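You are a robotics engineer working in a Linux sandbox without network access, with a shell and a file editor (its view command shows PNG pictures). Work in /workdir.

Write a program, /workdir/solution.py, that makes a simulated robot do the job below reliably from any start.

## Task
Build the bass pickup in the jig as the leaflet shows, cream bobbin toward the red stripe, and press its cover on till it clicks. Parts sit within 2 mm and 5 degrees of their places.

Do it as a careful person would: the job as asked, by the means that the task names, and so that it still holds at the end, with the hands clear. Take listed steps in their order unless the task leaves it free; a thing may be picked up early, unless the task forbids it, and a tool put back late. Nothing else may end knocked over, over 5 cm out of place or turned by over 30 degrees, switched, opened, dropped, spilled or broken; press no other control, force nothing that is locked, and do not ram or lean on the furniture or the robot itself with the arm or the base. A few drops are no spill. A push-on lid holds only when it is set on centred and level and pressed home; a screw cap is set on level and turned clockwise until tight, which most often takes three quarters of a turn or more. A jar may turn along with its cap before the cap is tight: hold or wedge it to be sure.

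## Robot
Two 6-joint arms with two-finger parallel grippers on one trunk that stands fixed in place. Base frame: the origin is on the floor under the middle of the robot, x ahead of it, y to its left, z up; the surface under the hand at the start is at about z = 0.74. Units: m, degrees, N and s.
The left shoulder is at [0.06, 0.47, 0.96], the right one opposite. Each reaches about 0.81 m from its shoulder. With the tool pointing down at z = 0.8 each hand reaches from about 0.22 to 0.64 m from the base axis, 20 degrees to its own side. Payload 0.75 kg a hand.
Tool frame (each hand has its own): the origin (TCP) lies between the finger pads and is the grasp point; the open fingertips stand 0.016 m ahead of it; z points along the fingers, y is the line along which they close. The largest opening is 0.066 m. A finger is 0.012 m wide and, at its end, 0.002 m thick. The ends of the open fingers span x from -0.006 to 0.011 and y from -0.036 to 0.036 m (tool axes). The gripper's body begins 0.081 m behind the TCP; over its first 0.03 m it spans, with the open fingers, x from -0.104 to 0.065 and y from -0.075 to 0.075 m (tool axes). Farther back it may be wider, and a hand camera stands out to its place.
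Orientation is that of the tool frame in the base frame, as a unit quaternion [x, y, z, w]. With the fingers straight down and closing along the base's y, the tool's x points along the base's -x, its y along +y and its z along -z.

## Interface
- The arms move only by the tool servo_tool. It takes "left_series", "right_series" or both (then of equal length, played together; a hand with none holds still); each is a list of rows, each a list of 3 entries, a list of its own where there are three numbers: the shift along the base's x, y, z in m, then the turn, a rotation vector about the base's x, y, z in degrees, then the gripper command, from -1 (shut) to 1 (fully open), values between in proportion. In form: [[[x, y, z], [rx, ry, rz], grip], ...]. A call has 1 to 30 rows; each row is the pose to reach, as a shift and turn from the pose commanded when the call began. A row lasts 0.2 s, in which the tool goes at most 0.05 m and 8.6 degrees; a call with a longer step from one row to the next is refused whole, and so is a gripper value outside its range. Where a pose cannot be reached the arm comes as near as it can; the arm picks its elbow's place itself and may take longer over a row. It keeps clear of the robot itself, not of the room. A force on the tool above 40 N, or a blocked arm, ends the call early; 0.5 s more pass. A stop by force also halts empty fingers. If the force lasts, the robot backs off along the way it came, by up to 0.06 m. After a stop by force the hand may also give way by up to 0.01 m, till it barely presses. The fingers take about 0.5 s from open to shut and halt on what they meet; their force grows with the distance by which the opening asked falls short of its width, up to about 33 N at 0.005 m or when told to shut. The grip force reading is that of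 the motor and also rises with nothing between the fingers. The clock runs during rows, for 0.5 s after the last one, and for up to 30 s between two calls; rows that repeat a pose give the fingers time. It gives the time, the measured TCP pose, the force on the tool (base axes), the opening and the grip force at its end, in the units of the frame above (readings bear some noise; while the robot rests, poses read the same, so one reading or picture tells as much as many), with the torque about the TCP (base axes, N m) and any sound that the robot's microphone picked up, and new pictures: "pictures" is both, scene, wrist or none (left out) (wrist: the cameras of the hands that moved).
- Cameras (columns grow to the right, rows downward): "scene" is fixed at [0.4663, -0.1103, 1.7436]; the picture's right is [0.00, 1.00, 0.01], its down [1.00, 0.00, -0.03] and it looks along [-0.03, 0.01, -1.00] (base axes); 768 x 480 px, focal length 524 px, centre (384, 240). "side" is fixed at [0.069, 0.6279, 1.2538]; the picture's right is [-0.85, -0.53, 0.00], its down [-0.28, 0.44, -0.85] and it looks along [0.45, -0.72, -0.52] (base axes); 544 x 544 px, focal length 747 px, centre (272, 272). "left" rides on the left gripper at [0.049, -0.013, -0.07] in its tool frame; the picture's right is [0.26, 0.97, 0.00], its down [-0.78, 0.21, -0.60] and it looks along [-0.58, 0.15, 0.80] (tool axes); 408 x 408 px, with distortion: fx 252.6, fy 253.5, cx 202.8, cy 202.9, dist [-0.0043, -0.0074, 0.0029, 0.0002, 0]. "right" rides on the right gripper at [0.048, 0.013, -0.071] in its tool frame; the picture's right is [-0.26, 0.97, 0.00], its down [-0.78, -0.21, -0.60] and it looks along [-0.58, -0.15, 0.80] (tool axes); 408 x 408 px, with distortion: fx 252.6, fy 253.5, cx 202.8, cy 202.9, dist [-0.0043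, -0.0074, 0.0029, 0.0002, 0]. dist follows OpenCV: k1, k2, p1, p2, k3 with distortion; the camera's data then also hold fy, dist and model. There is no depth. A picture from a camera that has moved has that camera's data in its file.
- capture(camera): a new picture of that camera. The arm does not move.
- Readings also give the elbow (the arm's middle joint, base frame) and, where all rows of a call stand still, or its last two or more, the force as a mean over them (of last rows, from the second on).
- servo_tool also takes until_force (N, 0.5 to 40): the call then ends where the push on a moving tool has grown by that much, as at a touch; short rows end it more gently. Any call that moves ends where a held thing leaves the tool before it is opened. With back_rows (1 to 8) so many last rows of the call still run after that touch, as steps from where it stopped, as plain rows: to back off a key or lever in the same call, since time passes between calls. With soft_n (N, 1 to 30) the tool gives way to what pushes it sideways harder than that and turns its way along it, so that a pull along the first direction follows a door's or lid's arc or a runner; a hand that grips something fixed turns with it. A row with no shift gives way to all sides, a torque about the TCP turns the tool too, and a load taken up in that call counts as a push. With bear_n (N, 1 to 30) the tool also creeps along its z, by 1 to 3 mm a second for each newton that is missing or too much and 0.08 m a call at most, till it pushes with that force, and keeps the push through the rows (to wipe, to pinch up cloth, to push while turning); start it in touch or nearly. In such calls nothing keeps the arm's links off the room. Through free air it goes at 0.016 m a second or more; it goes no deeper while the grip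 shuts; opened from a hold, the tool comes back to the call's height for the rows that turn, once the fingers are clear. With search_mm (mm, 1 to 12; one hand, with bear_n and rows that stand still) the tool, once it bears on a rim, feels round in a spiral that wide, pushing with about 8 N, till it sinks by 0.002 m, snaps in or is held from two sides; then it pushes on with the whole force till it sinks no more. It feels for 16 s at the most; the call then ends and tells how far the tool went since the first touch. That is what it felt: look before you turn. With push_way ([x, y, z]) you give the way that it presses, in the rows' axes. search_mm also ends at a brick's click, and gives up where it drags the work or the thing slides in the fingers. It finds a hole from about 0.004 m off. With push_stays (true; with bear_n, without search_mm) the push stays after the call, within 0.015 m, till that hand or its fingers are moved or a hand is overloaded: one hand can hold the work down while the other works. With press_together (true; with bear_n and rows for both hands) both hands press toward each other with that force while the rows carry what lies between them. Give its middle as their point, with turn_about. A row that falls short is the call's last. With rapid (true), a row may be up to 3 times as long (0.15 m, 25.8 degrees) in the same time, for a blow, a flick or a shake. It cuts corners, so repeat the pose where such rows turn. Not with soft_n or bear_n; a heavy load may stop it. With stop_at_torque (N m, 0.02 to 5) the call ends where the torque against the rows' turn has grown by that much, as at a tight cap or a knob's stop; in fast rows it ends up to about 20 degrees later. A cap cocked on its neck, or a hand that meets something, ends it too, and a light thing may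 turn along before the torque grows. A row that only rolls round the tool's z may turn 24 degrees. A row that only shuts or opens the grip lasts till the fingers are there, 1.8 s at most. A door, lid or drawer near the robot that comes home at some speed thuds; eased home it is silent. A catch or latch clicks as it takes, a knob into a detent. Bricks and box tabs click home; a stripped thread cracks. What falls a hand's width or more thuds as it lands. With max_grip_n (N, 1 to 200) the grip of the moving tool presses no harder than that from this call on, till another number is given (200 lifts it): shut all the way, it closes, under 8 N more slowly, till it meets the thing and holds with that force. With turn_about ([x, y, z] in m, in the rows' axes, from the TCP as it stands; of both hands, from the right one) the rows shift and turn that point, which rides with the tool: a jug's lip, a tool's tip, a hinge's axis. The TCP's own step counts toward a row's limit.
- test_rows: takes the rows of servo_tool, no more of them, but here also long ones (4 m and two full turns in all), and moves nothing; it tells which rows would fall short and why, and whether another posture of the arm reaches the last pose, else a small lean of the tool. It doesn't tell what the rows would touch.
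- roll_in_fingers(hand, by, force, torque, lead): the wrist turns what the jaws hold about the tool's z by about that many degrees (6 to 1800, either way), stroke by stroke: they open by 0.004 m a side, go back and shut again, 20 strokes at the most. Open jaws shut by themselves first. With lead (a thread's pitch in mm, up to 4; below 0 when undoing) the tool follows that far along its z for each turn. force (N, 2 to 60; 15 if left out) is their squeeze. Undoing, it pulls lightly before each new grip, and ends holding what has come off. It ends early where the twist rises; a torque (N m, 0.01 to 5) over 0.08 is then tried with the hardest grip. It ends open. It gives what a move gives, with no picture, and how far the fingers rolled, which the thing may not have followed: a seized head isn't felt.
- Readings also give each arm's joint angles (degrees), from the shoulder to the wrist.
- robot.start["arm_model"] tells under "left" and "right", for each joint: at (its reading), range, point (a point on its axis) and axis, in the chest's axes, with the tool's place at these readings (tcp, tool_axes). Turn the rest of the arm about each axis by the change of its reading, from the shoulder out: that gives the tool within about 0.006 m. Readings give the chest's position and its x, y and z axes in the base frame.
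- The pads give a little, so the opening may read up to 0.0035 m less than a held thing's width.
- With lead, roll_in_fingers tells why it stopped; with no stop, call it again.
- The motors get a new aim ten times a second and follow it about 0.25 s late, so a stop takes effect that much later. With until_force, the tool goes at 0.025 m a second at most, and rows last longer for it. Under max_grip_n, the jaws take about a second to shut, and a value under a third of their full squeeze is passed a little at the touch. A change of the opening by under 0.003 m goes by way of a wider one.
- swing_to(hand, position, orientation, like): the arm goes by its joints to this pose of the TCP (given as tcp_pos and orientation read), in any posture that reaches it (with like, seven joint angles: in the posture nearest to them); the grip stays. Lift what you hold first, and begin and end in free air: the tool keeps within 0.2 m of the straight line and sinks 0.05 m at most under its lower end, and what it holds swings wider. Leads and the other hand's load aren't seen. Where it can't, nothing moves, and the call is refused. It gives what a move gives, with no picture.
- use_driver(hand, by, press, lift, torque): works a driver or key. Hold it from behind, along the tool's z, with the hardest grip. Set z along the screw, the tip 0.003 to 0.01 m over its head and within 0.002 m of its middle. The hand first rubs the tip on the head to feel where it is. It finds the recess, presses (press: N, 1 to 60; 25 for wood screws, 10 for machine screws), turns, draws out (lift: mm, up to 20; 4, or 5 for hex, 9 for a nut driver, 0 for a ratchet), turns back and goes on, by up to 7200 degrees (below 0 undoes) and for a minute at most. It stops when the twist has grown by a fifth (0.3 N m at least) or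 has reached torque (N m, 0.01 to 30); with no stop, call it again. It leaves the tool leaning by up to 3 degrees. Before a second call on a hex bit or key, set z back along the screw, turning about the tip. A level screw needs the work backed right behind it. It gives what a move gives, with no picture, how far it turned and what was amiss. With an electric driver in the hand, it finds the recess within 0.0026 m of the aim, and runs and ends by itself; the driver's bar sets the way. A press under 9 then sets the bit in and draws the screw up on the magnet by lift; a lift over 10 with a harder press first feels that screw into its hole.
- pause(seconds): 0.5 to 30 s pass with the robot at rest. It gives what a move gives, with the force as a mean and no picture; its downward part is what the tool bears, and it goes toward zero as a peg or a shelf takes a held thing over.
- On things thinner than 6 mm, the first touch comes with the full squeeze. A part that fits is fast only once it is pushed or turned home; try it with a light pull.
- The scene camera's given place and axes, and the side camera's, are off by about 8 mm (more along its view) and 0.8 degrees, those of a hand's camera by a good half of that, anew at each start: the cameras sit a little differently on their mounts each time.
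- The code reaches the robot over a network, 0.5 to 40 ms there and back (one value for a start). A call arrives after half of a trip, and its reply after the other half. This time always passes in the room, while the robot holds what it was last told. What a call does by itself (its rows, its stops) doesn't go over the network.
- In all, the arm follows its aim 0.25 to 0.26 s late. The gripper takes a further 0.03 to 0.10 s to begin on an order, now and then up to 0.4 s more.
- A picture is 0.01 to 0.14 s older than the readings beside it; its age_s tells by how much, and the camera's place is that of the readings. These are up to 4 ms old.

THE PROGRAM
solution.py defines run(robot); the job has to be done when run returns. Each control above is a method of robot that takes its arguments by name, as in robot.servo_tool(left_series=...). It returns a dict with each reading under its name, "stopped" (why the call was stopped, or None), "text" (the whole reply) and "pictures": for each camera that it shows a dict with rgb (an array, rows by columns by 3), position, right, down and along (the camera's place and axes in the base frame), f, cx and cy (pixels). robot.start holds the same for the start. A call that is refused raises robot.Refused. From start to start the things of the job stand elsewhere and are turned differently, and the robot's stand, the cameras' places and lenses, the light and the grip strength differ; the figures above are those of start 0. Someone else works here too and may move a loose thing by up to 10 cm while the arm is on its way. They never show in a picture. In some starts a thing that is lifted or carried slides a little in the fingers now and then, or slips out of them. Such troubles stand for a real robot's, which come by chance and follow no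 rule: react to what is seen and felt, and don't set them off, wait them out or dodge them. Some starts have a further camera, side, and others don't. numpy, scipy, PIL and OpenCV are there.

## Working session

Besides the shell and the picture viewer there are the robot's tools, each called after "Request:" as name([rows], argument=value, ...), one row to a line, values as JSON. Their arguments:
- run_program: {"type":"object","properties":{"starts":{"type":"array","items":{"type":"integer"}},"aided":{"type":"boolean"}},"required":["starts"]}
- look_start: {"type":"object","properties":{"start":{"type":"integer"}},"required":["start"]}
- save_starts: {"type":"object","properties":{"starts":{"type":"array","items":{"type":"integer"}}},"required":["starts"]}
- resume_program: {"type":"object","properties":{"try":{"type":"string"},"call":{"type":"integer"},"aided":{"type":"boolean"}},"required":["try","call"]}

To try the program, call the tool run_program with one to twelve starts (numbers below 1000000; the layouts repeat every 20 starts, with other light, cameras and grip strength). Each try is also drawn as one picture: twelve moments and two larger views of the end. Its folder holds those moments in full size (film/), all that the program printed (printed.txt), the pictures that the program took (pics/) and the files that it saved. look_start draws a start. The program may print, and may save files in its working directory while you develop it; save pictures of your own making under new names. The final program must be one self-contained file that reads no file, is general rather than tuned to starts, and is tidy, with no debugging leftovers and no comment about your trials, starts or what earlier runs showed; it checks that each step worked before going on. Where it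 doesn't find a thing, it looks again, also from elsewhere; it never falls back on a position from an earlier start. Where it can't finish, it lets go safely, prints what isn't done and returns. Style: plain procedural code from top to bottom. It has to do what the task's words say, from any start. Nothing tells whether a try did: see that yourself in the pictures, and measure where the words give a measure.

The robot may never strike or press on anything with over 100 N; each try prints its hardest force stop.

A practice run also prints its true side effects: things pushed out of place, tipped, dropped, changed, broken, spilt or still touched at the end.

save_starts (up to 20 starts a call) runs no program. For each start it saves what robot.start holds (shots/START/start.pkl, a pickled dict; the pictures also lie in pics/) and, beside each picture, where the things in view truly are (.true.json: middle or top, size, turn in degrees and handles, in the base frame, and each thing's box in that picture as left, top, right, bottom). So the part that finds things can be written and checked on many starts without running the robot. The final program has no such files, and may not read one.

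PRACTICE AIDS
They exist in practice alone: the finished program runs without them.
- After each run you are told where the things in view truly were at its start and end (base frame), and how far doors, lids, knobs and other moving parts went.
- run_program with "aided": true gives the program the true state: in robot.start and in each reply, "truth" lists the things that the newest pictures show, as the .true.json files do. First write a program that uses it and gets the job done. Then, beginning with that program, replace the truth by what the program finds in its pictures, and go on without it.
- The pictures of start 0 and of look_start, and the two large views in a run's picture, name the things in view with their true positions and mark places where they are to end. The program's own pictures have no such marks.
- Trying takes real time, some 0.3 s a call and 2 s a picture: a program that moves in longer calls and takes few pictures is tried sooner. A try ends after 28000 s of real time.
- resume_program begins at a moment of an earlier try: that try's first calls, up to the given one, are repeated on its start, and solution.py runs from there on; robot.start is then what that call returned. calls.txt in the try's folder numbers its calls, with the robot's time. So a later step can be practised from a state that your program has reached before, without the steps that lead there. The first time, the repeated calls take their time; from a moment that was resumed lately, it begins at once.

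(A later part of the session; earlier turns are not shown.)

```bash
cd /workdir && wc -l src/*.py && cat build.py && cat src/a_geom.py src/b_arm.py
```

```text
   71 src/a_geom.py
   40 src/b_arm.py
  155 src/c_shapes.py
  137 src/d_vision.py
  135 src/e_survey.py
  222 src/f_motion.py
  194 src/g_look.py
  129 src/h_plan.py
  266 src/i_handle.py
   99 src/j_main.py
 1448 total
import glob,sys,base64,zlib,re
from common import rdir
# build.py final | build.py STEPS [run start call]
src=''.join(open(f).read() for f in sorted(glob.glob('/workdir/src/*.py')))
if sys.argv[1]=='final':
    src=''.join(l for l in src.splitlines(True) if not l.rstrip().endswith('#DBG')).rstrip()+'\n';assert 'dbg' not in src.lower()
else:
    st,call='',0
    if len(sys.argv)>2:
        call=int(sys.argv[4]);st=base64.b64encode(zlib.compress(open(rdir(int(sys.argv[2]),sys.argv[3])+f'/state{call}.pkl','rb').read())).decode()
    src+=open('/workdir/dbg.py').read()+f'DBG_STEPS={sys.argv[1]}\nDBG_CALL={call}\nDBG_STATE="{st}"\n'
import os
if os.environ.get('X'): src+=open(os.environ['X']).read()
compile(src,'solution.py','exec');open('/workdir/solution.py','w').write(src)
"""Builds the bass pickup in its jig and presses the cover on.

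The scene camera tells roughly where things lie. The hand cameras measure them closely, by fitting
edge models, and also calibrate the arms. Lengths are in mm and angles in degrees, except at the
robot's interface. A pose is a 4 x 4 matrix; a thing's origin is the middle of its underside.
"""
from types import SimpleNamespace

import cv2
import numpy as np
from scipy.optimize import least_squares, linprog
from scipy.spatial.transform import Rotation

inv = np.linalg.inv
norm = np.linalg.norm


# ---------------------------------------------------------------- poses

def shift(x=0.0, y=0.0, z=0.0):
    M = np.eye(4)
    M[:3, 3] = x, y, z
    return M


def spin(axis, angle):
    """Turn about the x (0), y (1) or z (2) axis."""
    M = np.eye(4)
    a, b = (axis + 1) % 3, (axis + 2) % 3
    M[a, a] = M[b, b] = np.cos(np.radians(angle))
    M[b, a] = np.sin(np.radians(angle))
    M[a, b] = -M[b, a]
    return M


def flat(x, y, z, yaw=0.0):
    return shift(x, y, z) @ spin(2, yaw)


def yaw_of(M):
    return np.degrees(np.arctan2(M[1, 0], M[0, 0]))


def tilt_of(M):
    return np.degrees(np.arccos(np.clip(M[2, 2], -1, 1)))


def from_six(six):
    M = shift(*six[:3])
    M[:3, :3] = cv2.Rodrigues(np.radians(np.asarray(six[3:6], float)))[0]
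    return M


def to_six(M):
    return np.r_[M[:3, 3], Rotation.from_matrix(M[:3, :3]).as_rotvec(degrees=True)]


def gap(goal, now):
    """Shift and turn, in base axes, that lead from one pose to another."""
    return np.r_[goal[:3, 3] - now[:3, 3], to_six(goal @ inv(now))[3:]]


def moved(M, six):
    """The pose shifted, and turned about its own origin, in base axes."""
    return shift(*M[:3, 3]) @ from_six(six) @ shift(*-M[:3, 3]) @ M


def apply(M, points):
    return np.asarray(points) @ M[:3, :3].T + M[:3, 3]


# ---------------------------------------------------------------- the arms' geometry

SIDE = {"right": 1, "left": -1}
UPPER_ARM, ELBOW_BEND, FOREARM, HAND = 305.85, 11.227, 300.0, 199.7
JOINT_AXES = (2, 1, 1, 2, 1, 2)
LINKS = (shift(), shift(59.55, 0, 300), shift(z=FOREARM), shift(), shift(), shift(z=HAND))
JOINT_LOW = np.array([-170, -100, 27, -170, 12, -171])
JOINT_HIGH = np.array([170, 67, 170, 170, 122, 171])


def shoulder(hand):
    return np.array([60.0, -470.0 * SIDE[hand], 960.0])


def mirrored(hand, joints):
    return np.multiply(joints, (SIDE[hand], 1, 1, SIDE[hand], 1, SIDE[hand]))


def link_frames(hand, joints):
    """The frame after each joint and, last, the tool's. Joints turn the same way in both arms."""
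    frames, M = [], shift(*shoulder(hand))
    for axis, angle, link in zip(JOINT_AXES, joints, LINKS):
        frames.append(M @ spin(axis, angle))
        M = frames[-1] @ link
    return frames + [M]


def joints_for(hand, tool):
    """Joint angles for a tool pose; beyond reach the elbow comes out straight."""
    wrist = tool[:3, 3] - HAND * tool[:3, 2] - shoulder(hand)
    span = min(norm(wrist), UPPER_ARM + FOREARM - 1e-6)
    heading = np.degrees(np.arctan2(wrist[1], wrist[0]))
    bend = np.degrees(np.arccos((span ** 2 - UPPER_ARM ** 2 - FOREARM ** 2) / (2 * UPPER_ARM * FOREARM)))
    lean = np.degrees(np.arccos(wrist[2] / norm(wrist))
                      - np.arccos((span ** 2 + UPPER_ARM ** 2 - FOREARM ** 2) / (2 * UPPER_ARM * span)))
    M = spin(1, -lean - bend) @ spin(2, -heading) @ tool
    rolls = np.degrees([np.arctan2(M[1, 2], M[0, 2]), np.arctan2(M[2, 1], -M[2, 0])])
    return np.array([heading, lean - ELBOW_BEND, bend + ELBOW_BEND, rolls[0], tilt_of(M), rolls[1]])
```

```bash
cd /workdir && cat src/c_shapes.py src/d_vision.py
```

```text
# ---------------------------------------------------------------- what the things look like

TABLE = 740.0
JIG_TOP = 18.0
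RAIL_TOP = 14.0
POLE_PITCH = 16.85

# An edge sample holds its place, its direction (inside to the left), its tone (weights of red, green
# and blue by which the inside exceeds the outside), the slopes of view at which it shows, and how
# far rounding and gleam may displace it.
ALWAYS, FACING, AVERTED = (-np.inf, np.inf), (0, np.inf), (-np.inf, 0)
LIGHT, DARK, RED, WHITE, GREEN = (0, 1, 0), (-0.3, -0.7, 0), (0.7, -1, 0), (-0.3, 0, 1), (-1, 0.8, 0)
SILVER, GOLD, ANY_TONE = (-1, 0, 1.05), (-0.7, 1.5, -0.7), (0, 0, 0)


def line(start, end, tone, when=ALWAYS, pitch=3.0, trim=1.0):
    way = np.subtract(end, start)
    length = norm(way)
    steps = np.linspace(trim, length - trim, max(2, int(length / pitch)))[:, None]
    return np.c_[start + steps * way / length, np.tile([*way / length, *tone, *when, 0.1], (len(steps), 1))]


def oblong(x, y, z, length, width, tone, when=ALWAYS, pitch=3.0, trim=1.0):
    """Four lines: the -x end, the -y side, the +x end and the +y side."""
    corners = [(x + a * length / 2, y + b * width / 2, z) for a, b in ((-1, -1), (1, -1), (1, 1), (-1, 1))]
    return [line(corners[i - 1], corners[i], tone, when, pitch, trim) for i in range(4)]


def arc(x, y, z, diameter, tone, count=12, start=0, end=360, when=ALWAYS):
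    a = np.radians(start + (np.arange(count) + 0.5) / count * (end - start))
    return np.c_[x + np.cos(a) * diameter / 2, y + np.sin(a) * diameter / 2, z + 0 * a,
                 -np.sin(a), np.cos(a), 0 * a, np.tile([*tone, *when, 0.1], (count, 1))]


def block_edges(x, y, low, high, length, width, tone, pitch=3.0, trim=1.0):
    """The outline of a block against what lies under it."""
    return (oblong(x, y, high, length, width, tone, AVERTED, pitch, trim)
            + oblong(x, y, low, length, width, tone, FACING, pitch, trim))


def jig_edges():
    edges = oblong(0, 0, 17, 168.3, 88.7, LIGHT, pitch=5, trim=4)[:3]
    edges += oblong(0, 40.05, JIG_TOP, 99.9, 9, RED, trim=2)[:3]
    edges += [line((x, 44.35, 17), (x - 34, 44.35, 17), LIGHT, pitch=5, trim=4) for x in (84, -50)]
    for end in (-1, 1):
        edges += block_edges(55.2 * end, 0, JIG_TOP, 21.8, 5.25, 39.7, WHITE, trim=1.8)
        for y in (-28.7, 28.7):
            edges += block_edges(39.9 * end, y, JIG_TOP, 21.8, 19.8, 5.3, WHITE, trim=1.8)
    return edges


def holder_edges():
    holes = [arc(32 * i, y, 12, 10.6, DARK, 10) for i in range(-2, 3) for y in (-18, 18)]
    return oblong(0, 0, 12, 166, 72, LIGHT, pitch=5, trim=3) + holes


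def rack_edges():
    return oblong(0, 0, 6, 180, 80, LIGHT) + oblong(0, 30, 14, 180, 8, LIGHT) + oblong(0, -30, 14, 180, 8, LIGHT)


def plate_edges():
    edges = oblong(0, 0, 0, 102.1, 49.15, GREEN, FACING) + oblong(0, 0, 1.8, 102.1, 49.15, GREEN, AVERTED)[1::2]
    edges += oblong(0, 0, 1.8, 102.1, 49.15, GREEN, (-0.33, 0))[::2] + oblong(0, 0, 7.9, 97.2, 44, GREEN, (-9, -0.45))[::2]
    comb = [(39.8, 20.7), (44.5, 20.7), (44.5, 15.9), (39.8, 15.9), (39.8, 6.33), (44.5, 6.33)]
    comb += [(x, -y) for x, y in comb[::-1]]
    for end in (-1, 1):
        corners = [(end * x, end * y, 7.9) for x, y in comb]
        edges += [line(a, b, LIGHT, pitch=2.5, trim=1.3) for a, b in zip(corners, corners[1:])]
    return edges


def bobbin_edges(width, tone, hole_tone):
    edges = oblong(0, 0, 12.5, 95, width, tone, trim=6)
    edges += [arc(POLE_PITCH * i, 0, 12.5, 9.95, hole_tone) for i in range(-2, 3)]
    edges += [arc(x, 0, 12.5, 3.5, hole_tone, 6) for x in (-43.1, 43.1)]
    for i, (a, b) in enumerate(((1, 1), (-1, 1), (-1, -1), (1, -1))):
        edges.append(arc(41.5 * a, b * (width / 2 - 6), 12.5, 12, tone, 4, 90 * i, 90 * i + 90))
    return edges


def strip_edges(length, width, height, tone):
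    """A side that faces the camera may be lit or shaded, so its lower edge is the less sure."""
    edges = (block_edges(0, 0, 0, height, length, width, tone, 2)[1::2]
             + block_edges(0, 0, 0, height, length, width, tone, width / 5.5)[::2])
    for side in edges[2:4]:
        side[:, 11] = 0.6
    return edges


def cover_edges():
    return oblong(0, 0, 20, 101.5, 48.5, (-0.5, 0, 1)) + oblong(0, 0, 20, 92.5, 39.7, (0.3, 0, -1))


def make_shape(size, edges, patches, solids=None, grip_height=0.0, is_round=False):
    """Patches are (colour, x, y, length, width, rim) as seen from above; solids are (x, y, length, width, height)."""
    edges = np.vstack(edges)
    edges[:, 11] += 0.4 * is_round
    return SimpleNamespace(size=np.array(size, float), edges=edges, patches=patches, round=is_round,
                           solids=solids or [(0, 0, *size)], grip_height=grip_height)


SHAPES = {
    "jig": make_shape((170, 90, JIG_TOP), jig_edges(), [("wood", 0, 0, 168, 88, 0), ("red", 0, 41, 100, 9, 0)],
                      [(0, 0, 170, 90, JIG_TOP), (-55, 0, 5, 40, 21.8), (55, 0, 5, 40, 21.8)]
                      + [(x, y, 20, 5, 21.8) for x in (-40, 40) for y in (-28.7, 28.7)]),
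    "holder": make_shape((166, 72, 12), holder_edges(), [("wood", 0, 0, 166, 72, 0)]),
    "rack": make_shape((180, 80, 10), rack_edges(), [("wood", 0, 0, 178, 78, 0)],
                       [(0, 0, 180, 80, 6), (0, 30, 180, 8, 14), (0, -30, 180, 8, 14)]),
    "base plate": make_shape((102, 49, 7.9), plate_edges(), [("green", 0, 0, 102, 49, 0)],
                             [(0, 0, 102, 49, 1.8), (-44.2, 0, 8.8, 44, 7.9), (44.2, 0, 8.8, 44, 7.9)]),
    "ferrite bar": make_shape((88, 12, 6), strip_edges(87.5, 11.7, 6, (-0.3, -0.8, 0.9)), [("grey", 0, 0, 88, 12, 0)]),
    "spacer": make_shape((88, 3.8, 6), strip_edges(87.3, 3.15, 6, WHITE), [("white", 0, 0, 88, 4, 0)]),
    "cream bobbin": make_shape((96, 21.5, 12.5), bobbin_edges(21.3, (0, 0.7, 0.3), DARK),
                               [("cream", 0, 0, 94, 21, 0)], grip_height=9.0),
    "black bobbin": make_shape((96, 21.5, 12.5), bobbin_edges(21.45, (-1, -0.1, 0.9), (0.5, -0.5, -1)),
                               [("grey", 0, 0, 94, 21, 0)], grip_height=9.0),
    "cover": make_shape((102, 49, 20), cover_edges(), [("metal", 0, 0, 102, 49, 5)], grip_height=9.0),
    "silver pole": make_shape((9.4, 9.4, 23), [arc(0, 0, 23.1, 8.7, SILVER, 30)], [], grip_height=13.0,
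                              is_round=True),
    "gold pole": make_shape((9.4, 9.4, 23), [arc(0, 0, 23.1, 8.7, GOLD, 30)], [], grip_height=13.0,
                            is_round=True),
    "lying silver pole": make_shape((23.5, 9.5, 9.5), oblong(0, 0, 6, 23.5, 8.5, (-0.7, 0.5, 0.5), pitch=1.5), [], grip_height=0.3),
    "lying gold pole": make_shape((23.5, 9.5, 9.5), oblong(0, 0, 6, 23.5, 9.0, (0, 0.7, -0.7), pitch=1.5), [], grip_height=0.3),
}
POLE_RINGS = make_shape((9.5, 9.5, 23.5), [arc(0, 0, 23.5, 7.7, ANY_TONE, 30), arc(0, 0, 22.7, 9.4, ANY_TONE, 18)], [])

# Against the other parts, other edges stand out than against the table.
SHAPES_IN_JIG = {
    **SHAPES, "silver pole": POLE_RINGS, "gold pole": POLE_RINGS,
    "ferrite bar": make_shape((88, 12, 6), oblong(0, 0, 6, 87.5, 11.3, (0.8, -1.3, 1), pitch=2), []),
    "black bobbin": make_shape((96, 21.5, 12.5), bobbin_edges(21.45, ANY_TONE, (0.5, -0.5, -1)), []),
}


def finger_shape(opening):
    edges = []
    for side in (1, -1):
        outline = [(x, side * (opening / 2 + y), z) for x, y, z in (
            (15.7, 17.5, -20), (8.45, 2, 15.9), (8.45, 0.05, 15.9), (-1.4, 0.05, 15.9), (-18.2, 4.73, -30))][::side]
        edges += [line(a, b, DARK, pitch=2, trim=0.7) for a, b in zip(outline, outline[1:])]
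    return make_shape((0, 0, 0), edges, [])


def finger_hulls(opening):
    """Corners, in the tool's frame, of the four convex bodies that make up the fingers."""
    blade = [(8.5, 0, 16), (8.5, 2, 16), (-1.4, 0, 16), (-1.4, 2, 16), (21, 6, -45), (21, 28.5, -45),
             (-36, 9.5, -78), (-36, 42, -78)]
    root = [(x, y, z) for x, z in ((24, -43), (31.5, -50), (35, -64), (-20, -64)) for y in (6.5, 36)]
    return [(np.array(body) + (0, opening / 2, 0)) * (1, side, 1) for body in (blade, root) for side in (1, -1)]


def box_corners(x, y, length, width, height):
    return np.array([(x + a * length, y + b * width, z) for a in (-0.5, 0.5) for b in (-0.5, 0.5) for z in (0, height)])


# ---------------------------------------------------------------- fitting edge models to pictures

def make_view(picture):
    """A picture made ready for measuring. Edges are measured in linear light, where blur doesn't shift them."""
    rgb = np.asarray(picture["rgb"], np.float32)
    image, light = (cv2.GaussianBlur(layer, (0, 0), 0.7) for layer in (rgb, 255 * (rgb / 255) ** 2.2))
    return SimpleNamespace(lens=picture, image=image, light=light, hidden=np.zeros(rgb.shape[:2], np.uint8))


def pixels(view, points):
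    """Where points, given in the camera's frame, show in the picture."""
    lens = view.lens
    depth = np.maximum(points[..., 2], 1.0)
    x, y = points[..., 0] / depth, points[..., 1] / depth
    if lens.get("dist") is not None:
        k1, k2, p1, p2, k3 = lens["dist"]
        r = np.minimum(x * x + y * y, 3)
        s = 1 + r * (k1 + r * (k2 + r * k3))
        x, y = (x * s + 2 * p1 * x * y + p2 * (r + 2 * x * x),
                y * s + p1 * (r + 2 * y * y) + 2 * p2 * x * y)
    return np.stack([lens["f"] * x + lens["cx"], lens.get("fy", lens["f"]) * y + lens["cy"]], -1) - 0.5


def sample(image, uv):
    grid = uv.astype(np.float32)
    return cv2.remap(image, grid, None, cv2.INTER_LINEAR, borderMode=cv2.BORDER_REPLICATE)


def in_sight(view, uv):
    rows, columns = view.hidden.shape
    u, v = np.rint(uv[..., 0]).astype(int), np.rint(uv[..., 1]).astype(int)
    inside = (u > 3) & (u < columns - 4) & (v > 3) & (v < rows - 4)
    return inside & (view.hidden[v * inside, u * inside] == 0)


def behind(view, hulls, margin=4):
    """The view with all hidden that these convex bodies (corners in the camera's frame) cover."""
    hidden = view.hidden.copy()
    for corners in hulls:
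        outline = cv2.convexHull(np.rint(np.clip(pixels(view, corners), -9000, 9000)).astype(np.int32))
        cv2.fillConvexPoly(hidden, outline, 1)
        cv2.polylines(hidden, [outline], True, 1, 2 * margin)
    return SimpleNamespace(**{**vars(view), "hidden": hidden})


def showing_edges(shape, M):
    """The edge samples of a shape that show, at pose M in the camera's frame."""
    edges = shape.edges
    ray = inv(M)[:3, 3] - edges[:, :3]
    slope = (ray[:, 0] * edges[:, 4] - ray[:, 1] * edges[:, 3]) / np.maximum(ray[:, 2], 1)
    return edges[(slope >= edges[:, 9]) & (slope < edges[:, 10])]


def edge_pixels(view, edges, M):
    """The samples' places in the picture and their outward normals."""
    uv = pixels(view, apply(M, edges[:, :3]))
    along = pixels(view, apply(M, edges[:, :3] + 0.1 * edges[:, 3:6])) - uv
    return uv, np.c_[-along[:, 1], along[:, 0]] / (norm(along, axis=1)[:, None] + 1e-9)


def seek_edges(view, edges, M, reach):
    """Looks across each sample for a step of its tone: where, which way, whether seen, how strong."""
    uv, normal = edge_pixels(view, edges, M)
    steps = np.arange(-reach - 1, reach + 1.01, 0.5)
    across = uv[:, None] + steps[None, :, None] * normal[:, None]
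    along = np.c_[-normal[:, 1], normal[:, 0]][:, None]
    profile = sum(sample(view.light, across + k * along) for k in (-1.5, -0.5, 0.5, 1.5)) / 4
    level = cv2.blur(profile, (13, 1), borderType=cv2.BORDER_REPLICATE)[:, 1:-1] + 6
    each, offset = np.arange(len(uv)), np.zeros(len(uv))
    for window in (reach, 1.0):
        change, tone = (profile[:, :-2] - profile[:, 2:]) / level, edges[:, None, 6:9]
        fall = np.where(tone.any(2), (change * tone).sum(2), 0.4 * norm(change, axis=2))
        before, at, after = fall[:, :-2], fall[:, 1:-1], fall[:, 2:]
        peaks = at * (at >= before) * (at > after)
        best = each, np.argmax(peaks * np.exp(-0.5 * ((steps[2:-2] - offset[:, None]) / window) ** 2), 1)
        offset = steps[2:-2][best[1]] + 0.25 * (before - after)[best] / np.minimum((before - 2 * at + after)[best], -1e-9)
        level = np.broadcast_to(level, profile[:, 2:].shape)[each, best[1] + 1][:, None]
    seen = in_sight(view, uv)
    return uv + offset[:, None] * normal, normal, seen, peaks[best] * seen


def pixel_slopes(view, points, normal, M):
    """How far the points move along their normals for each small shift and turn of the shape."""
    motions = [np.tile(axis, (len(points), 1)) for axis in np.eye(3)]
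    motions += [np.radians(np.cross(axis, points)) for axis in np.eye(3)]
    change = pixels(view, apply(M, points + 0.01 * np.array(motions))) - pixels(view, apply(M, points))
    return (change * normal).sum(2).T / 0.01


def fit(view, shape, guess, doubt, reaches=(6, 4, 2.5, 2.5), start=(0,) * 6):
    """Fits a shape's pose in the camera's frame. Doubt is how far off the guess may be, in its own axes.

    A seventh unknown takes up the pixels by which bright things seem to swell.
    """
    prior, values = np.diag(1 / np.square([*doubt, 0.5])), np.r_[start, 0.0]
    result = SimpleNamespace(pose=guess @ from_six(values))
    for reach in reaches:
        edges = showing_edges(shape, result.pose)
        spots, normal, seen, strength = seek_edges(view, edges, result.pose, reach)
        found = strength > 0.045
        edges, spots, normal = edges[found], spots[found], normal[found]
        swell = np.sign(edges[:, 6:9].sum(1))
        slopes = np.c_[pixel_slopes(view, edges[:, :3], normal, result.pose), swell]
        noise = 0.5 + edges[:, 11] * view.lens["f"] / norm(guess[:3, 3])
        for spread in (reach, reach / 2, reach / 4, reach / 6, reach / 6):
            miss = ((spots - pixels(view, apply(result.pose, edges[:, :3]))) * normal).sum(1) - swell * values[6]
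            weighted = slopes.T / (1 + (miss / np.maximum(spread, noise)) ** 2) ** 2 / noise ** 2
            weight = weighted @ slopes + prior
            values = values + np.linalg.solve(weight, weighted @ miss - prior @ values)
            result.pose = guess @ from_six(values)
    met = strength[found][abs(miss) < noise + 0.2]
    result.seen, result.found, result.off, result.spread = seen.sum(), len(met), values[:6], inv(weight)[:6, :6]
    result.share, result.merit = len(met) / (result.seen + 3), np.tanh(met / 0.15).sum() / (result.seen + 3)
    result.swell = values[6]  #DBG
    return result


def sweep(view, shape, guess, radius, yaws=(0,)):
    """The pose, in the plane of the guess and within the radius, at which the edges match best."""
    blurred = cv2.GaussianBlur(np.log(view.image + 25), (0, 0), 1.3)
    usable = np.pad(1 - view.hidden[1:-1, 1:-1], 1)[..., None]
    rise_u, rise_v = (cv2.Sobel(blurred, -1, a, 1 - a) / 8 * usable for a in (1, 0))
    ticks = np.linspace(-radius, radius, 2 * min(int(radius * view.lens["f"] / norm(guess[:3, 3]) / 2), 30) + 3)
    offsets = np.array([(x, y, 0) for x in ticks for y in ticks])
    best, best_score = guess, -np.inf
    for yaw in yaws:
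        M = guess @ spin(2, yaw)
        edges = showing_edges(shape, M)
        normal = edge_pixels(view, edges, M)[1]
        uv = pixels(view, apply(M, offsets[:, None] + edges[:, :3]))
        rise = ((sample(rise_u, uv) * normal[:, :1] + sample(rise_v, uv) * normal[:, 1:]) * edges[:, 6:9]).sum(2)
        score = np.tanh(-rise / 0.05).mean(1)
        if score.max() > best_score:
            best, best_score = M @ shift(*offsets[score.argmax()]), score.max()
    return best
```

```bash
cd /workdir && cat src/e_survey.py src/f_motion.py
```

```text
# ---------------------------------------------------------------- finding things anywhere on the table

MAP_STEP = 2.0
MAP = np.stack(np.meshgrid(np.arange(230, 750, MAP_STEP), np.arange(-580, 540, MAP_STEP), indexing="ij"), -1)

# Ranges of (brightness, green over red, blue over green), as logarithms against the table's colour.
COLOURS = {
    "table": ((-0.9, -0.07, -0.09), (0.25, 0.08, 0.09)),
    "wood": ((0.15, -0.03, -0.3), (0.8, 0.16, -0.06)),
    "red": ((-1.2, -2.0, -0.3), (0.4, -0.5, 0.6)),
    "green": ((-1.2, 0.55, -0.3), (0.1, 1.2, 0.1)),
    "grey": ((-1.6, 0.14, 0.1), (-0.1, 0.4, 0.45)),
    "white": ((0.3, 0.12, 0.06), (1.4, 0.4, 0.4)),
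    "cream": ((0.5, 0.15, -0.08), (1.3, 0.35, 0.12)),
    "metal": ((0.15, 0.12, 0.1), (1.5, 0.45, 0.45)),
    "paper": ((0.2, 0.08, -0.05), (1.5, 0.45, 0.45)),
}


def top_view(views, height):
    """The views blended into a map from above, true at this height over the table, and what of it is in sight."""
    total, weights = np.zeros((*MAP.shape[:2], 3)), np.zeros(MAP.shape[:2])
    for view in views:
        aside = norm(MAP - view.pose[:2, 3], axis=2) / (view.pose[2, 3] - TABLE)
        uv = np.zeros(MAP.shape)
        uv[aside < 1.3] = pixels(view, apply(inv(view.pose), np.insert(MAP[aside < 1.3], 2, TABLE + height, 1)))
        seen = in_sight(view, uv)
        logs = np.log(sample(view.image, uv) + 10)
        brown = seen & (abs(logs[..., 0] - logs[..., 1] - 0.3) < 0.15) & (MAP[..., 0] > 280)
        if brown.sum() > 300:
            weight = seen * np.exp(-(aside / 0.55) ** 2)
            total += (logs - np.median(logs[brown], 0)) * weight[..., None]
            weights += weight
    logs = total / (weights[..., None] + 1e-9)
    return np.dstack([logs.mean(2), logs[..., 1] - logs[..., 0], logs[..., 2] - logs[..., 1]]), weights > 0


def colour_map(top, colour):
    (low, high), (tones, seen) = COLOURS[colour], top
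    beyond = np.maximum(np.maximum(low - tones, tones - high), 0) / (0.2, 0.07, 0.07)
    return (np.clip(1 - norm(beyond, axis=2), 0, 1) * seen).astype(np.float32)


def outside(points, M, x, y, length, width):
    """How far points of the plane lie outside a rectangle; negative within it."""
    local = (points - M[:2, 3]) @ spin(2, yaw_of(M))[:2, :2] - (x, y)
    return np.maximum(abs(local[..., 0]) - length / 2, abs(local[..., 1]) - width / 2)


def peaks_of(scores, count, spacing):
    scores, found = scores.copy(), []
    for _ in range(count):
        index = np.unravel_index(scores.argmax(), scores.shape)
        found.append((index, scores[index]))
        scores[norm(MAP - MAP[index], axis=2) < spacing] = -9
    return found


def patch_scores(shade, yaws, x, y, length, width, rim):
    """For each yaw and place: how far the shade fills a rectangle, or its rim, and not what is around it."""
    ticks = np.arange(-int(length * 0.3 + y / 2) - 6, int(length * 0.3 + y / 2) + 7) * MAP_STEP
    grid, scores = np.stack(np.meshgrid(ticks, ticks, indexing="ij"), -1), []
    for yaw in yaws:
        depth = outside(grid, spin(2, yaw), x, y, length, width)
        depth = np.maximum(depth, -rim - depth) if rim else depth
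        within, around = depth < 0, (depth > 2.5) & (depth < 9)
        scores.append(cv2.filter2D(shade, -1, (within / within.sum() - 1.5 * around / around.sum()).astype(np.float32)))
    return np.array(scores)


def confirm(views, shape, pose):
    """The share of a shape's edges that the clearest views show near a pose, and the pose set right by them."""
    def clearness(view):
        M = inv(view.pose) @ pose
        return in_sight(view, pixels(view, apply(M, shape.edges[:, :3]))).mean() ** 2 / norm(M[:3, 3])

    shares = []
    for view in sorted(views, key=clearness, reverse=True)[:3]:
        doubt = (1, 1, 0.1, 0.1, 0.1, 0.5) if shares else (3, 3, 0.1, 0.1, 0.1, 4)
        match = fit(view, shape, inv(view.pose) @ pose, doubt, (4, 3, 2))
        if not shares or match.seen > len(shape.edges) / 4:
            pose = pose if shares else view.pose @ match.pose
            shares.append(match.share)
    return np.mean(shares), pose


def spot_parts(views, kind, floor, free):
    """The best places for a kind of thing, by its colours and edges, at this height in the free part of the map."""
    shape, spotted = SHAPES[kind], []
    yaws = np.arange(0, 360, 6) if kind == "jig" else np.arange(0, 180, 3 if kind == "spacer" else 5)
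    top = top_view(views, floor + shape.size[2])
    scores = np.mean([patch_scores(colour_map(top, colour), yaws, *patch) for colour, *patch in shape.patches], 0)
    for index, score in peaks_of(scores.max(0) * free, 3, 22):
        if score > 0.15:
            share, pose = confirm(views, shape, flat(*MAP[index], TABLE + floor, yaws[scores[:, index[0], index[1]].argmax()]))
            spotted.append(SimpleNamespace(kind=kind, shape=shape, pose=pose, state="loose", score=(score + share) / 2))
    return spotted


def spot_poles(views, kind, floor, free):
    """The best places for standing and lying poles of a metal, by their gleam and edges, in the free part of the map."""
    spotted = []
    for shape, yaws in ((SHAPES[kind], [0]), (SHAPES["lying " + kind], np.arange(0, 180, 15))):
        tones, seen = top = top_view(views, floor + shape.size[2] - 1)
        bare = (np.maximum(colour_map(top, "table"), floor > 0) * free)[..., None]
        tones = tones - cv2.blur(tones * bare, (21, 21)) / (cv2.blur(bare, (21, 21))[..., None] + 0.01)
        gleam = tones[..., 0] + np.clip(tones[..., 1], -1, 0.2) + np.clip(-0.7 * tones[..., 2], 0, 0.4)
        shade = (np.clip(gleam / 0.3, 0, 1) * np.where(free, 1, 0.15) * seen).astype(np.float32)
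        scores = patch_scores(shade, yaws, 0, 0, shape.size[0] - 3, 6, 0)
        for index, score in peaks_of(scores.max(0) * free, 18, 11):
            if (cv2.blur(tones, (5, 5))[index][2] < 0) == (kind == "gold pole"):
                share, pose = confirm(views, shape, flat(*MAP[index], TABLE + floor, yaws[scores[:, index[0], index[1]].argmax()]))
                spotted.append(SimpleNamespace(kind=kind, shape=shape, pose=pose, state="loose", score=(score + share) / 2))
    return spotted


def longest_run(row):
    """Where, in y, the longest run of set cells in a row of the map begins and ends."""
    bounds = np.flatnonzero(np.diff(np.r_[0, row, 0])).reshape(-1, 2)
    return MAP[0, 0, 1] + MAP_STEP * max(bounds, key=np.ptp, default=np.zeros(2))


def spot_surroundings(views):
    """The map's cells where parts can lie, the table's sides, and the standing leaflet's foot (x, both ends' y)."""
    top = top_view(views, 0)
    x, y = MAP[..., 0], MAP[..., 1]
    sides = longest_run(((colour_map(top, "table") > 0.7) & (x > 290) & (x < 590)).sum(0) > 12)
    paper = cv2.blur(colour_map(top, "paper"), (7, 1)) > 0.4
    rows = [row for row in range(len(x)) if x[row, 0] > 540 and np.ptp(longest_run(paper[row])) > 250]
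    foot, low, high = (x[rows[0], 0] - 3, *longest_run(paper[rows[0]:rows[0] + 8].any(0))) if rows else (x.max(), *sides)
    flare = 0.4 * np.maximum(x - foot, 0)
    ground = (x > 250) & (y > sides[0] + 6) & (y < 500) & ~((x > foot - 6) & (y > low - flare) & (y < high + flare))
    return ground, sides, (foot, low, high)


# ---------------------------------------------------------------- moving the arms

cell = SimpleNamespace()

DOWN = spin(1, 180)
TIP = np.array([3.5, 0.0, 15.9])
WIDE = 66.0
TRAVEL_HEIGHT = TABLE + 85
CHEST_FRONT = 175.0

# A joint rests while its command leads it by REST_LEAD, give or take its SLACK.
REST_LEAD = np.array([0.0, -1.15, -0.4, 0.0, 0.0, 0.0])
SLACK = np.array([0.14, 1.15, 0.55, 0.16, 0.29, 0.22])


class Trouble(Exception):
    """A step went wrong."""


def make_arm(hand):
    mount = {"right": (48.0, 12.8, -70.7, -25.63, -33.39, 100.81), "left": (48.0, -12.7, -71.6, -31.12, -23.96, 72.44)}
    return SimpleNamespace(hand=hand, mount=from_six(mount[hand]), offsets=np.zeros(6), base=np.zeros(3),
                           bias=np.zeros(6), opening=WIDE, command=None, in_step=False, parked=False,
                           held=None, hold=None, span=None)


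def true_pose(arm, joints):
    return shift(*arm.base) @ link_frames(arm.hand, joints + arm.offsets)[-1]


def read_joints(arm, tool):
    """What the joints read when the tool truly is at this pose."""
    return joints_for(arm.hand, shift(*-arm.base) @ tool) - arm.offsets


def tip_of(tool):
    return apply(tool, TIP)


def tip_gap(goal, tool):
    return gap(goal @ shift(*TIP), tool @ shift(*TIP))


def tip_slopes(hand, joints):
    """How the fingertips shift and turn for a degree of each joint."""
    frames = link_frames(hand, joints)
    axes = [frame[:3, axis] for frame, axis in zip(frames, JOINT_AXES)]
    return np.array([np.r_[np.radians(np.cross(axis, tip_of(frames[-1]) - frame[:3, 3])), axis]
                     for frame, axis in zip(frames, axes)]).T


def damped_solve(slopes, error, weights, damping):
    slopes, error = slopes * np.array(weights)[:, None], error * weights
    return np.linalg.solve(slopes.T @ slopes + np.eye(6) * damping, slopes.T @ error)


def note_reply(reply):
    """Keeps a reply, and the joint angles that best agree with its coarse angles and its noisy tool pose."""
    cell.reply = reply
    for hand, arm in cell.arms.items():
        read = shift(*np.array(reply[hand + "_tcp_pos"]) * 1000)
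        read[:3, :3] = Rotation.from_quat(reply[hand + "_orientation"]).as_matrix()
        coarse = mirrored(hand, np.delete(reply[hand + "_joint angles"], 2))
        arm.joints = coarse + damped_solve(tip_slopes(hand, coarse), tip_gap(read, link_frames(hand, coarse)[-1]), np.ones(6), 5)
        arm.tool = true_pose(arm, arm.joints)
        arm.width = reply[hand + "_width"] * 1000
    dbg_reply(reply)  #DBG


def lose_step(arm):
    """The robot's own command is no longer known: take it to be where the arm would rest."""
    arm.command, arm.in_step = link_frames(arm.hand, arm.joints + REST_LEAD)[-1], False


def play(arm, poses, **options):
    """Commands these poses (as the motors count), with rows between where a step is too long."""
    rows = [arm.command]
    for pose in poses:
        last, way = rows[-1], gap(pose, rows[-1])
        count = int(max(norm(way[:3]) / 48, norm(way[3:]) / 8.3)) + 1
        rows += [moved(last, way * (i + 1) / count) for i in range(count)]
    for first in range(1, len(rows), 20):
        ways = [gap(row, arm.command) for row in rows[first:first + 20]]
        series = [[(way[:3] / 1000).tolist(), way[3:].tolist(), float(arm.opening / 33 - 1)] for way in ways]
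        arm.command = rows[first:first + 20][-1]
        note_reply(cell.robot.servo_tool(**{arm.hand + "_series": series}, **options))
        if cell.reply["stopped"] or "out of reach" in cell.reply["text"]:
            lose_step(arm)
            raise Trouble(f"the {arm.hand} arm stopped: {cell.reply['stopped'] or 'out of reach'}")


def set_opening(arm, opening, **options):
    arm.opening = min(opening, WIDE)
    play(arm, [arm.command], **options)


def regain_step(arm):
    """An absolute move, in free air, after which the robot's command is known again."""
    try:
        note_reply(cell.robot.swing_to(hand=arm.hand, position=(arm.command[:3, 3] / 1000).tolist(),
                                       orientation=Rotation.from_matrix(arm.command[:3, :3]).as_quat().tolist(),
                                       like=list(cell.reply[arm.hand + "_joint angles"])))
        arm.in_step = True
    except cell.robot.Refused:
        arm.in_step = False
        dbg_print("swing refused")  #DBG


def glide(arm, stops, pace=40.0):
    """Goes through true tool poses without feedback, each joint led by its slack."""
    poses, joints, height = [], arm.joints, tip_of(arm.tool)[2]
    arm.bias *= 0.5
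    for stop in stops:
        way = read_joints(arm, stop) - joints
        span = gap(stop, true_pose(arm, joints))
        count = int(max(norm(span[:3]) / pace, norm(span[3:]) / 7, abs(way).max() / 9)) + 1
        lead = REST_LEAD + arm.bias + SLACK * np.clip(way / 0.2, -1, 1)
        for share in np.arange(1, count + 1) / count:
            between = joints + share * way
            dip = height + share * (tip_of(stop)[2] - height) - tip_of(true_pose(arm, between))[2]
            poses.append(shift(z=max(dip, 0)) @ link_frames(arm.hand, between + lead)[-1])
        joints, height = joints + way, tip_of(stop)[2]
    play(arm, poses)


def raised(tool, height=TRAVEL_HEIGHT):
    return shift(z=max(height - tip_of(tool)[2], 0)) @ tool


def travel(arm, goal):
    """Up, across and down to a pose, with the other arm out of the way."""
    for other in cell.arms.values():
        if other is not arm:
            park(other)
    arm.parked = False
    cross(arm, goal)


def cross(arm, goal):
    height = carrying_height(arm, goal) if arm.held else TRAVEL_HEIGHT
    stops = [raised(arm.tool, height)] if tip_of(arm.tool)[2] < height - 3 else []
    if not arm.in_step:
        glide(arm, stops)
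        regain_step(arm)
        stops = []
    if tip_of(goal)[2] < height - 3:
        stops.append(raised(goal, height))
    glide(arm, [stop for stop in stops for _ in range(2)] + [goal])


def park(arm):
    if not arm.parked:
        side = SIDE[arm.hand]
        cross(arm, flat(255, -400 * side, TABLE + 240, 0) @ DOWN)
        arm.parked = True


def tip_error(arm, goal):
    return tip_gap(goal, arm.tool)


def steer(arm, goal, bear=None):
    """One step of feedback toward a true tool pose. With bear, the shoulder's command leads by that much instead.

    The large joints stick too much for small corrections, so the wrist makes those.
    """
    step = read_joints(arm, goal) - arm.joints
    if abs(step).max() < 2:
        stuck = abs(step[:3]) < (0.2, 0.12 * (bear is None), 0.35)
        step = 0.7 * damped_solve(tip_slopes(arm.hand, arm.joints + arm.offsets), tip_error(arm, goal),
                                  (1, 1, 0.3, 0.5, 0.5, 0.7), 0.01 + np.r_[stuck * (30, 1e4, 1e4), 0, 0, 0])
    lead = REST_LEAD + arm.bias + SLACK * (0.7, 1, 1, 0.7, 0.7, 0.7) * np.clip(step / 0.15, -1, 1) + step
    if bear is not None:
        lead[1] = bear
    before = arm.joints
    play(arm, [link_frames(arm.hand, before + lead)[-1]])
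    lag = np.clip(before + step - arm.joints, -0.3, 0.3) * (1, 2 * (bear is None), 1, 1, 1, 1)
    arm.bias = np.clip(arm.bias + 0.3 * lag, -1.0, 1.0)
    dbg_steer(arm, goal, step, lead, before)  #DBG


def height_over(arm, goal):
    return -tip_error(arm, goal)[2]


def miss_of(arm, goal, half_length):
    """How far aside the fingertips, or the ends of what they hold, would end if the shoulder alone took them to the goal's height."""
    error, swing = tip_error(arm, goal), tip_slopes(arm.hand, arm.joints + arm.offsets)[:, 1]
    error = error - swing * error[2] / swing[2]
    return np.hypot(norm(error[:2]), np.radians(error[5]) * half_length)


def settle(arm, goal, within, heights, half_length=10.0, tries=14):
    """Steers in free air till the fingertips are lined up with the goal, and between two heights over it."""
    for _ in range(tries):
        level = heights[0] < height_over(arm, goal) < heights[1] and norm(tip_error(arm, goal)[3:5]) < 0.8 + within
        if level and miss_of(arm, goal, half_length) < within:
            return True
        swing = tip_slopes(arm.hand, arm.joints + arm.offsets)[:3, 1]
        steer(arm, shift(*swing / swing[2] * np.mean(heights)) @ goal, REST_LEAD[1] if level else None)
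    return False


def lower(arm, goal, bear=0.6):
    """Lets the fingertips sink to the goal's height or till they rest on something. Gives the height that is left."""
    lead = -0.35
    while height_over(arm, goal) > 0 and lead < bear + 0.2:
        height = height_over(arm, goal)
        steer(arm, shift(z=max(height - 1.5, 0)) @ goal, min(lead, bear))
        lead += 0.25 if height - height_over(arm, goal) < 0.4 else 0.01
    return height_over(arm, goal)


def carrying_height(arm, goal):
    """The height of the fingertips at which the hand and what it holds clear all that is on the way."""
    body = np.vstack([BODY, TIP, apply(arm.hold, box_corners(0, 0, *arm.held.shape.size))])
    way = [true_pose(arm, joints) for joints in np.linspace(arm.joints, read_joints(arm, goal), 16)]
    points = np.array([apply(tool, body) - (0, 0, tip_of(tool)[2]) for tool in way])
    others = [thing for thing in cell.things if thing is not arm.held]
    return TABLE + 15 + (np.maximum(heights_at(points, others, 35), 20) - points[..., 2]).max()
```

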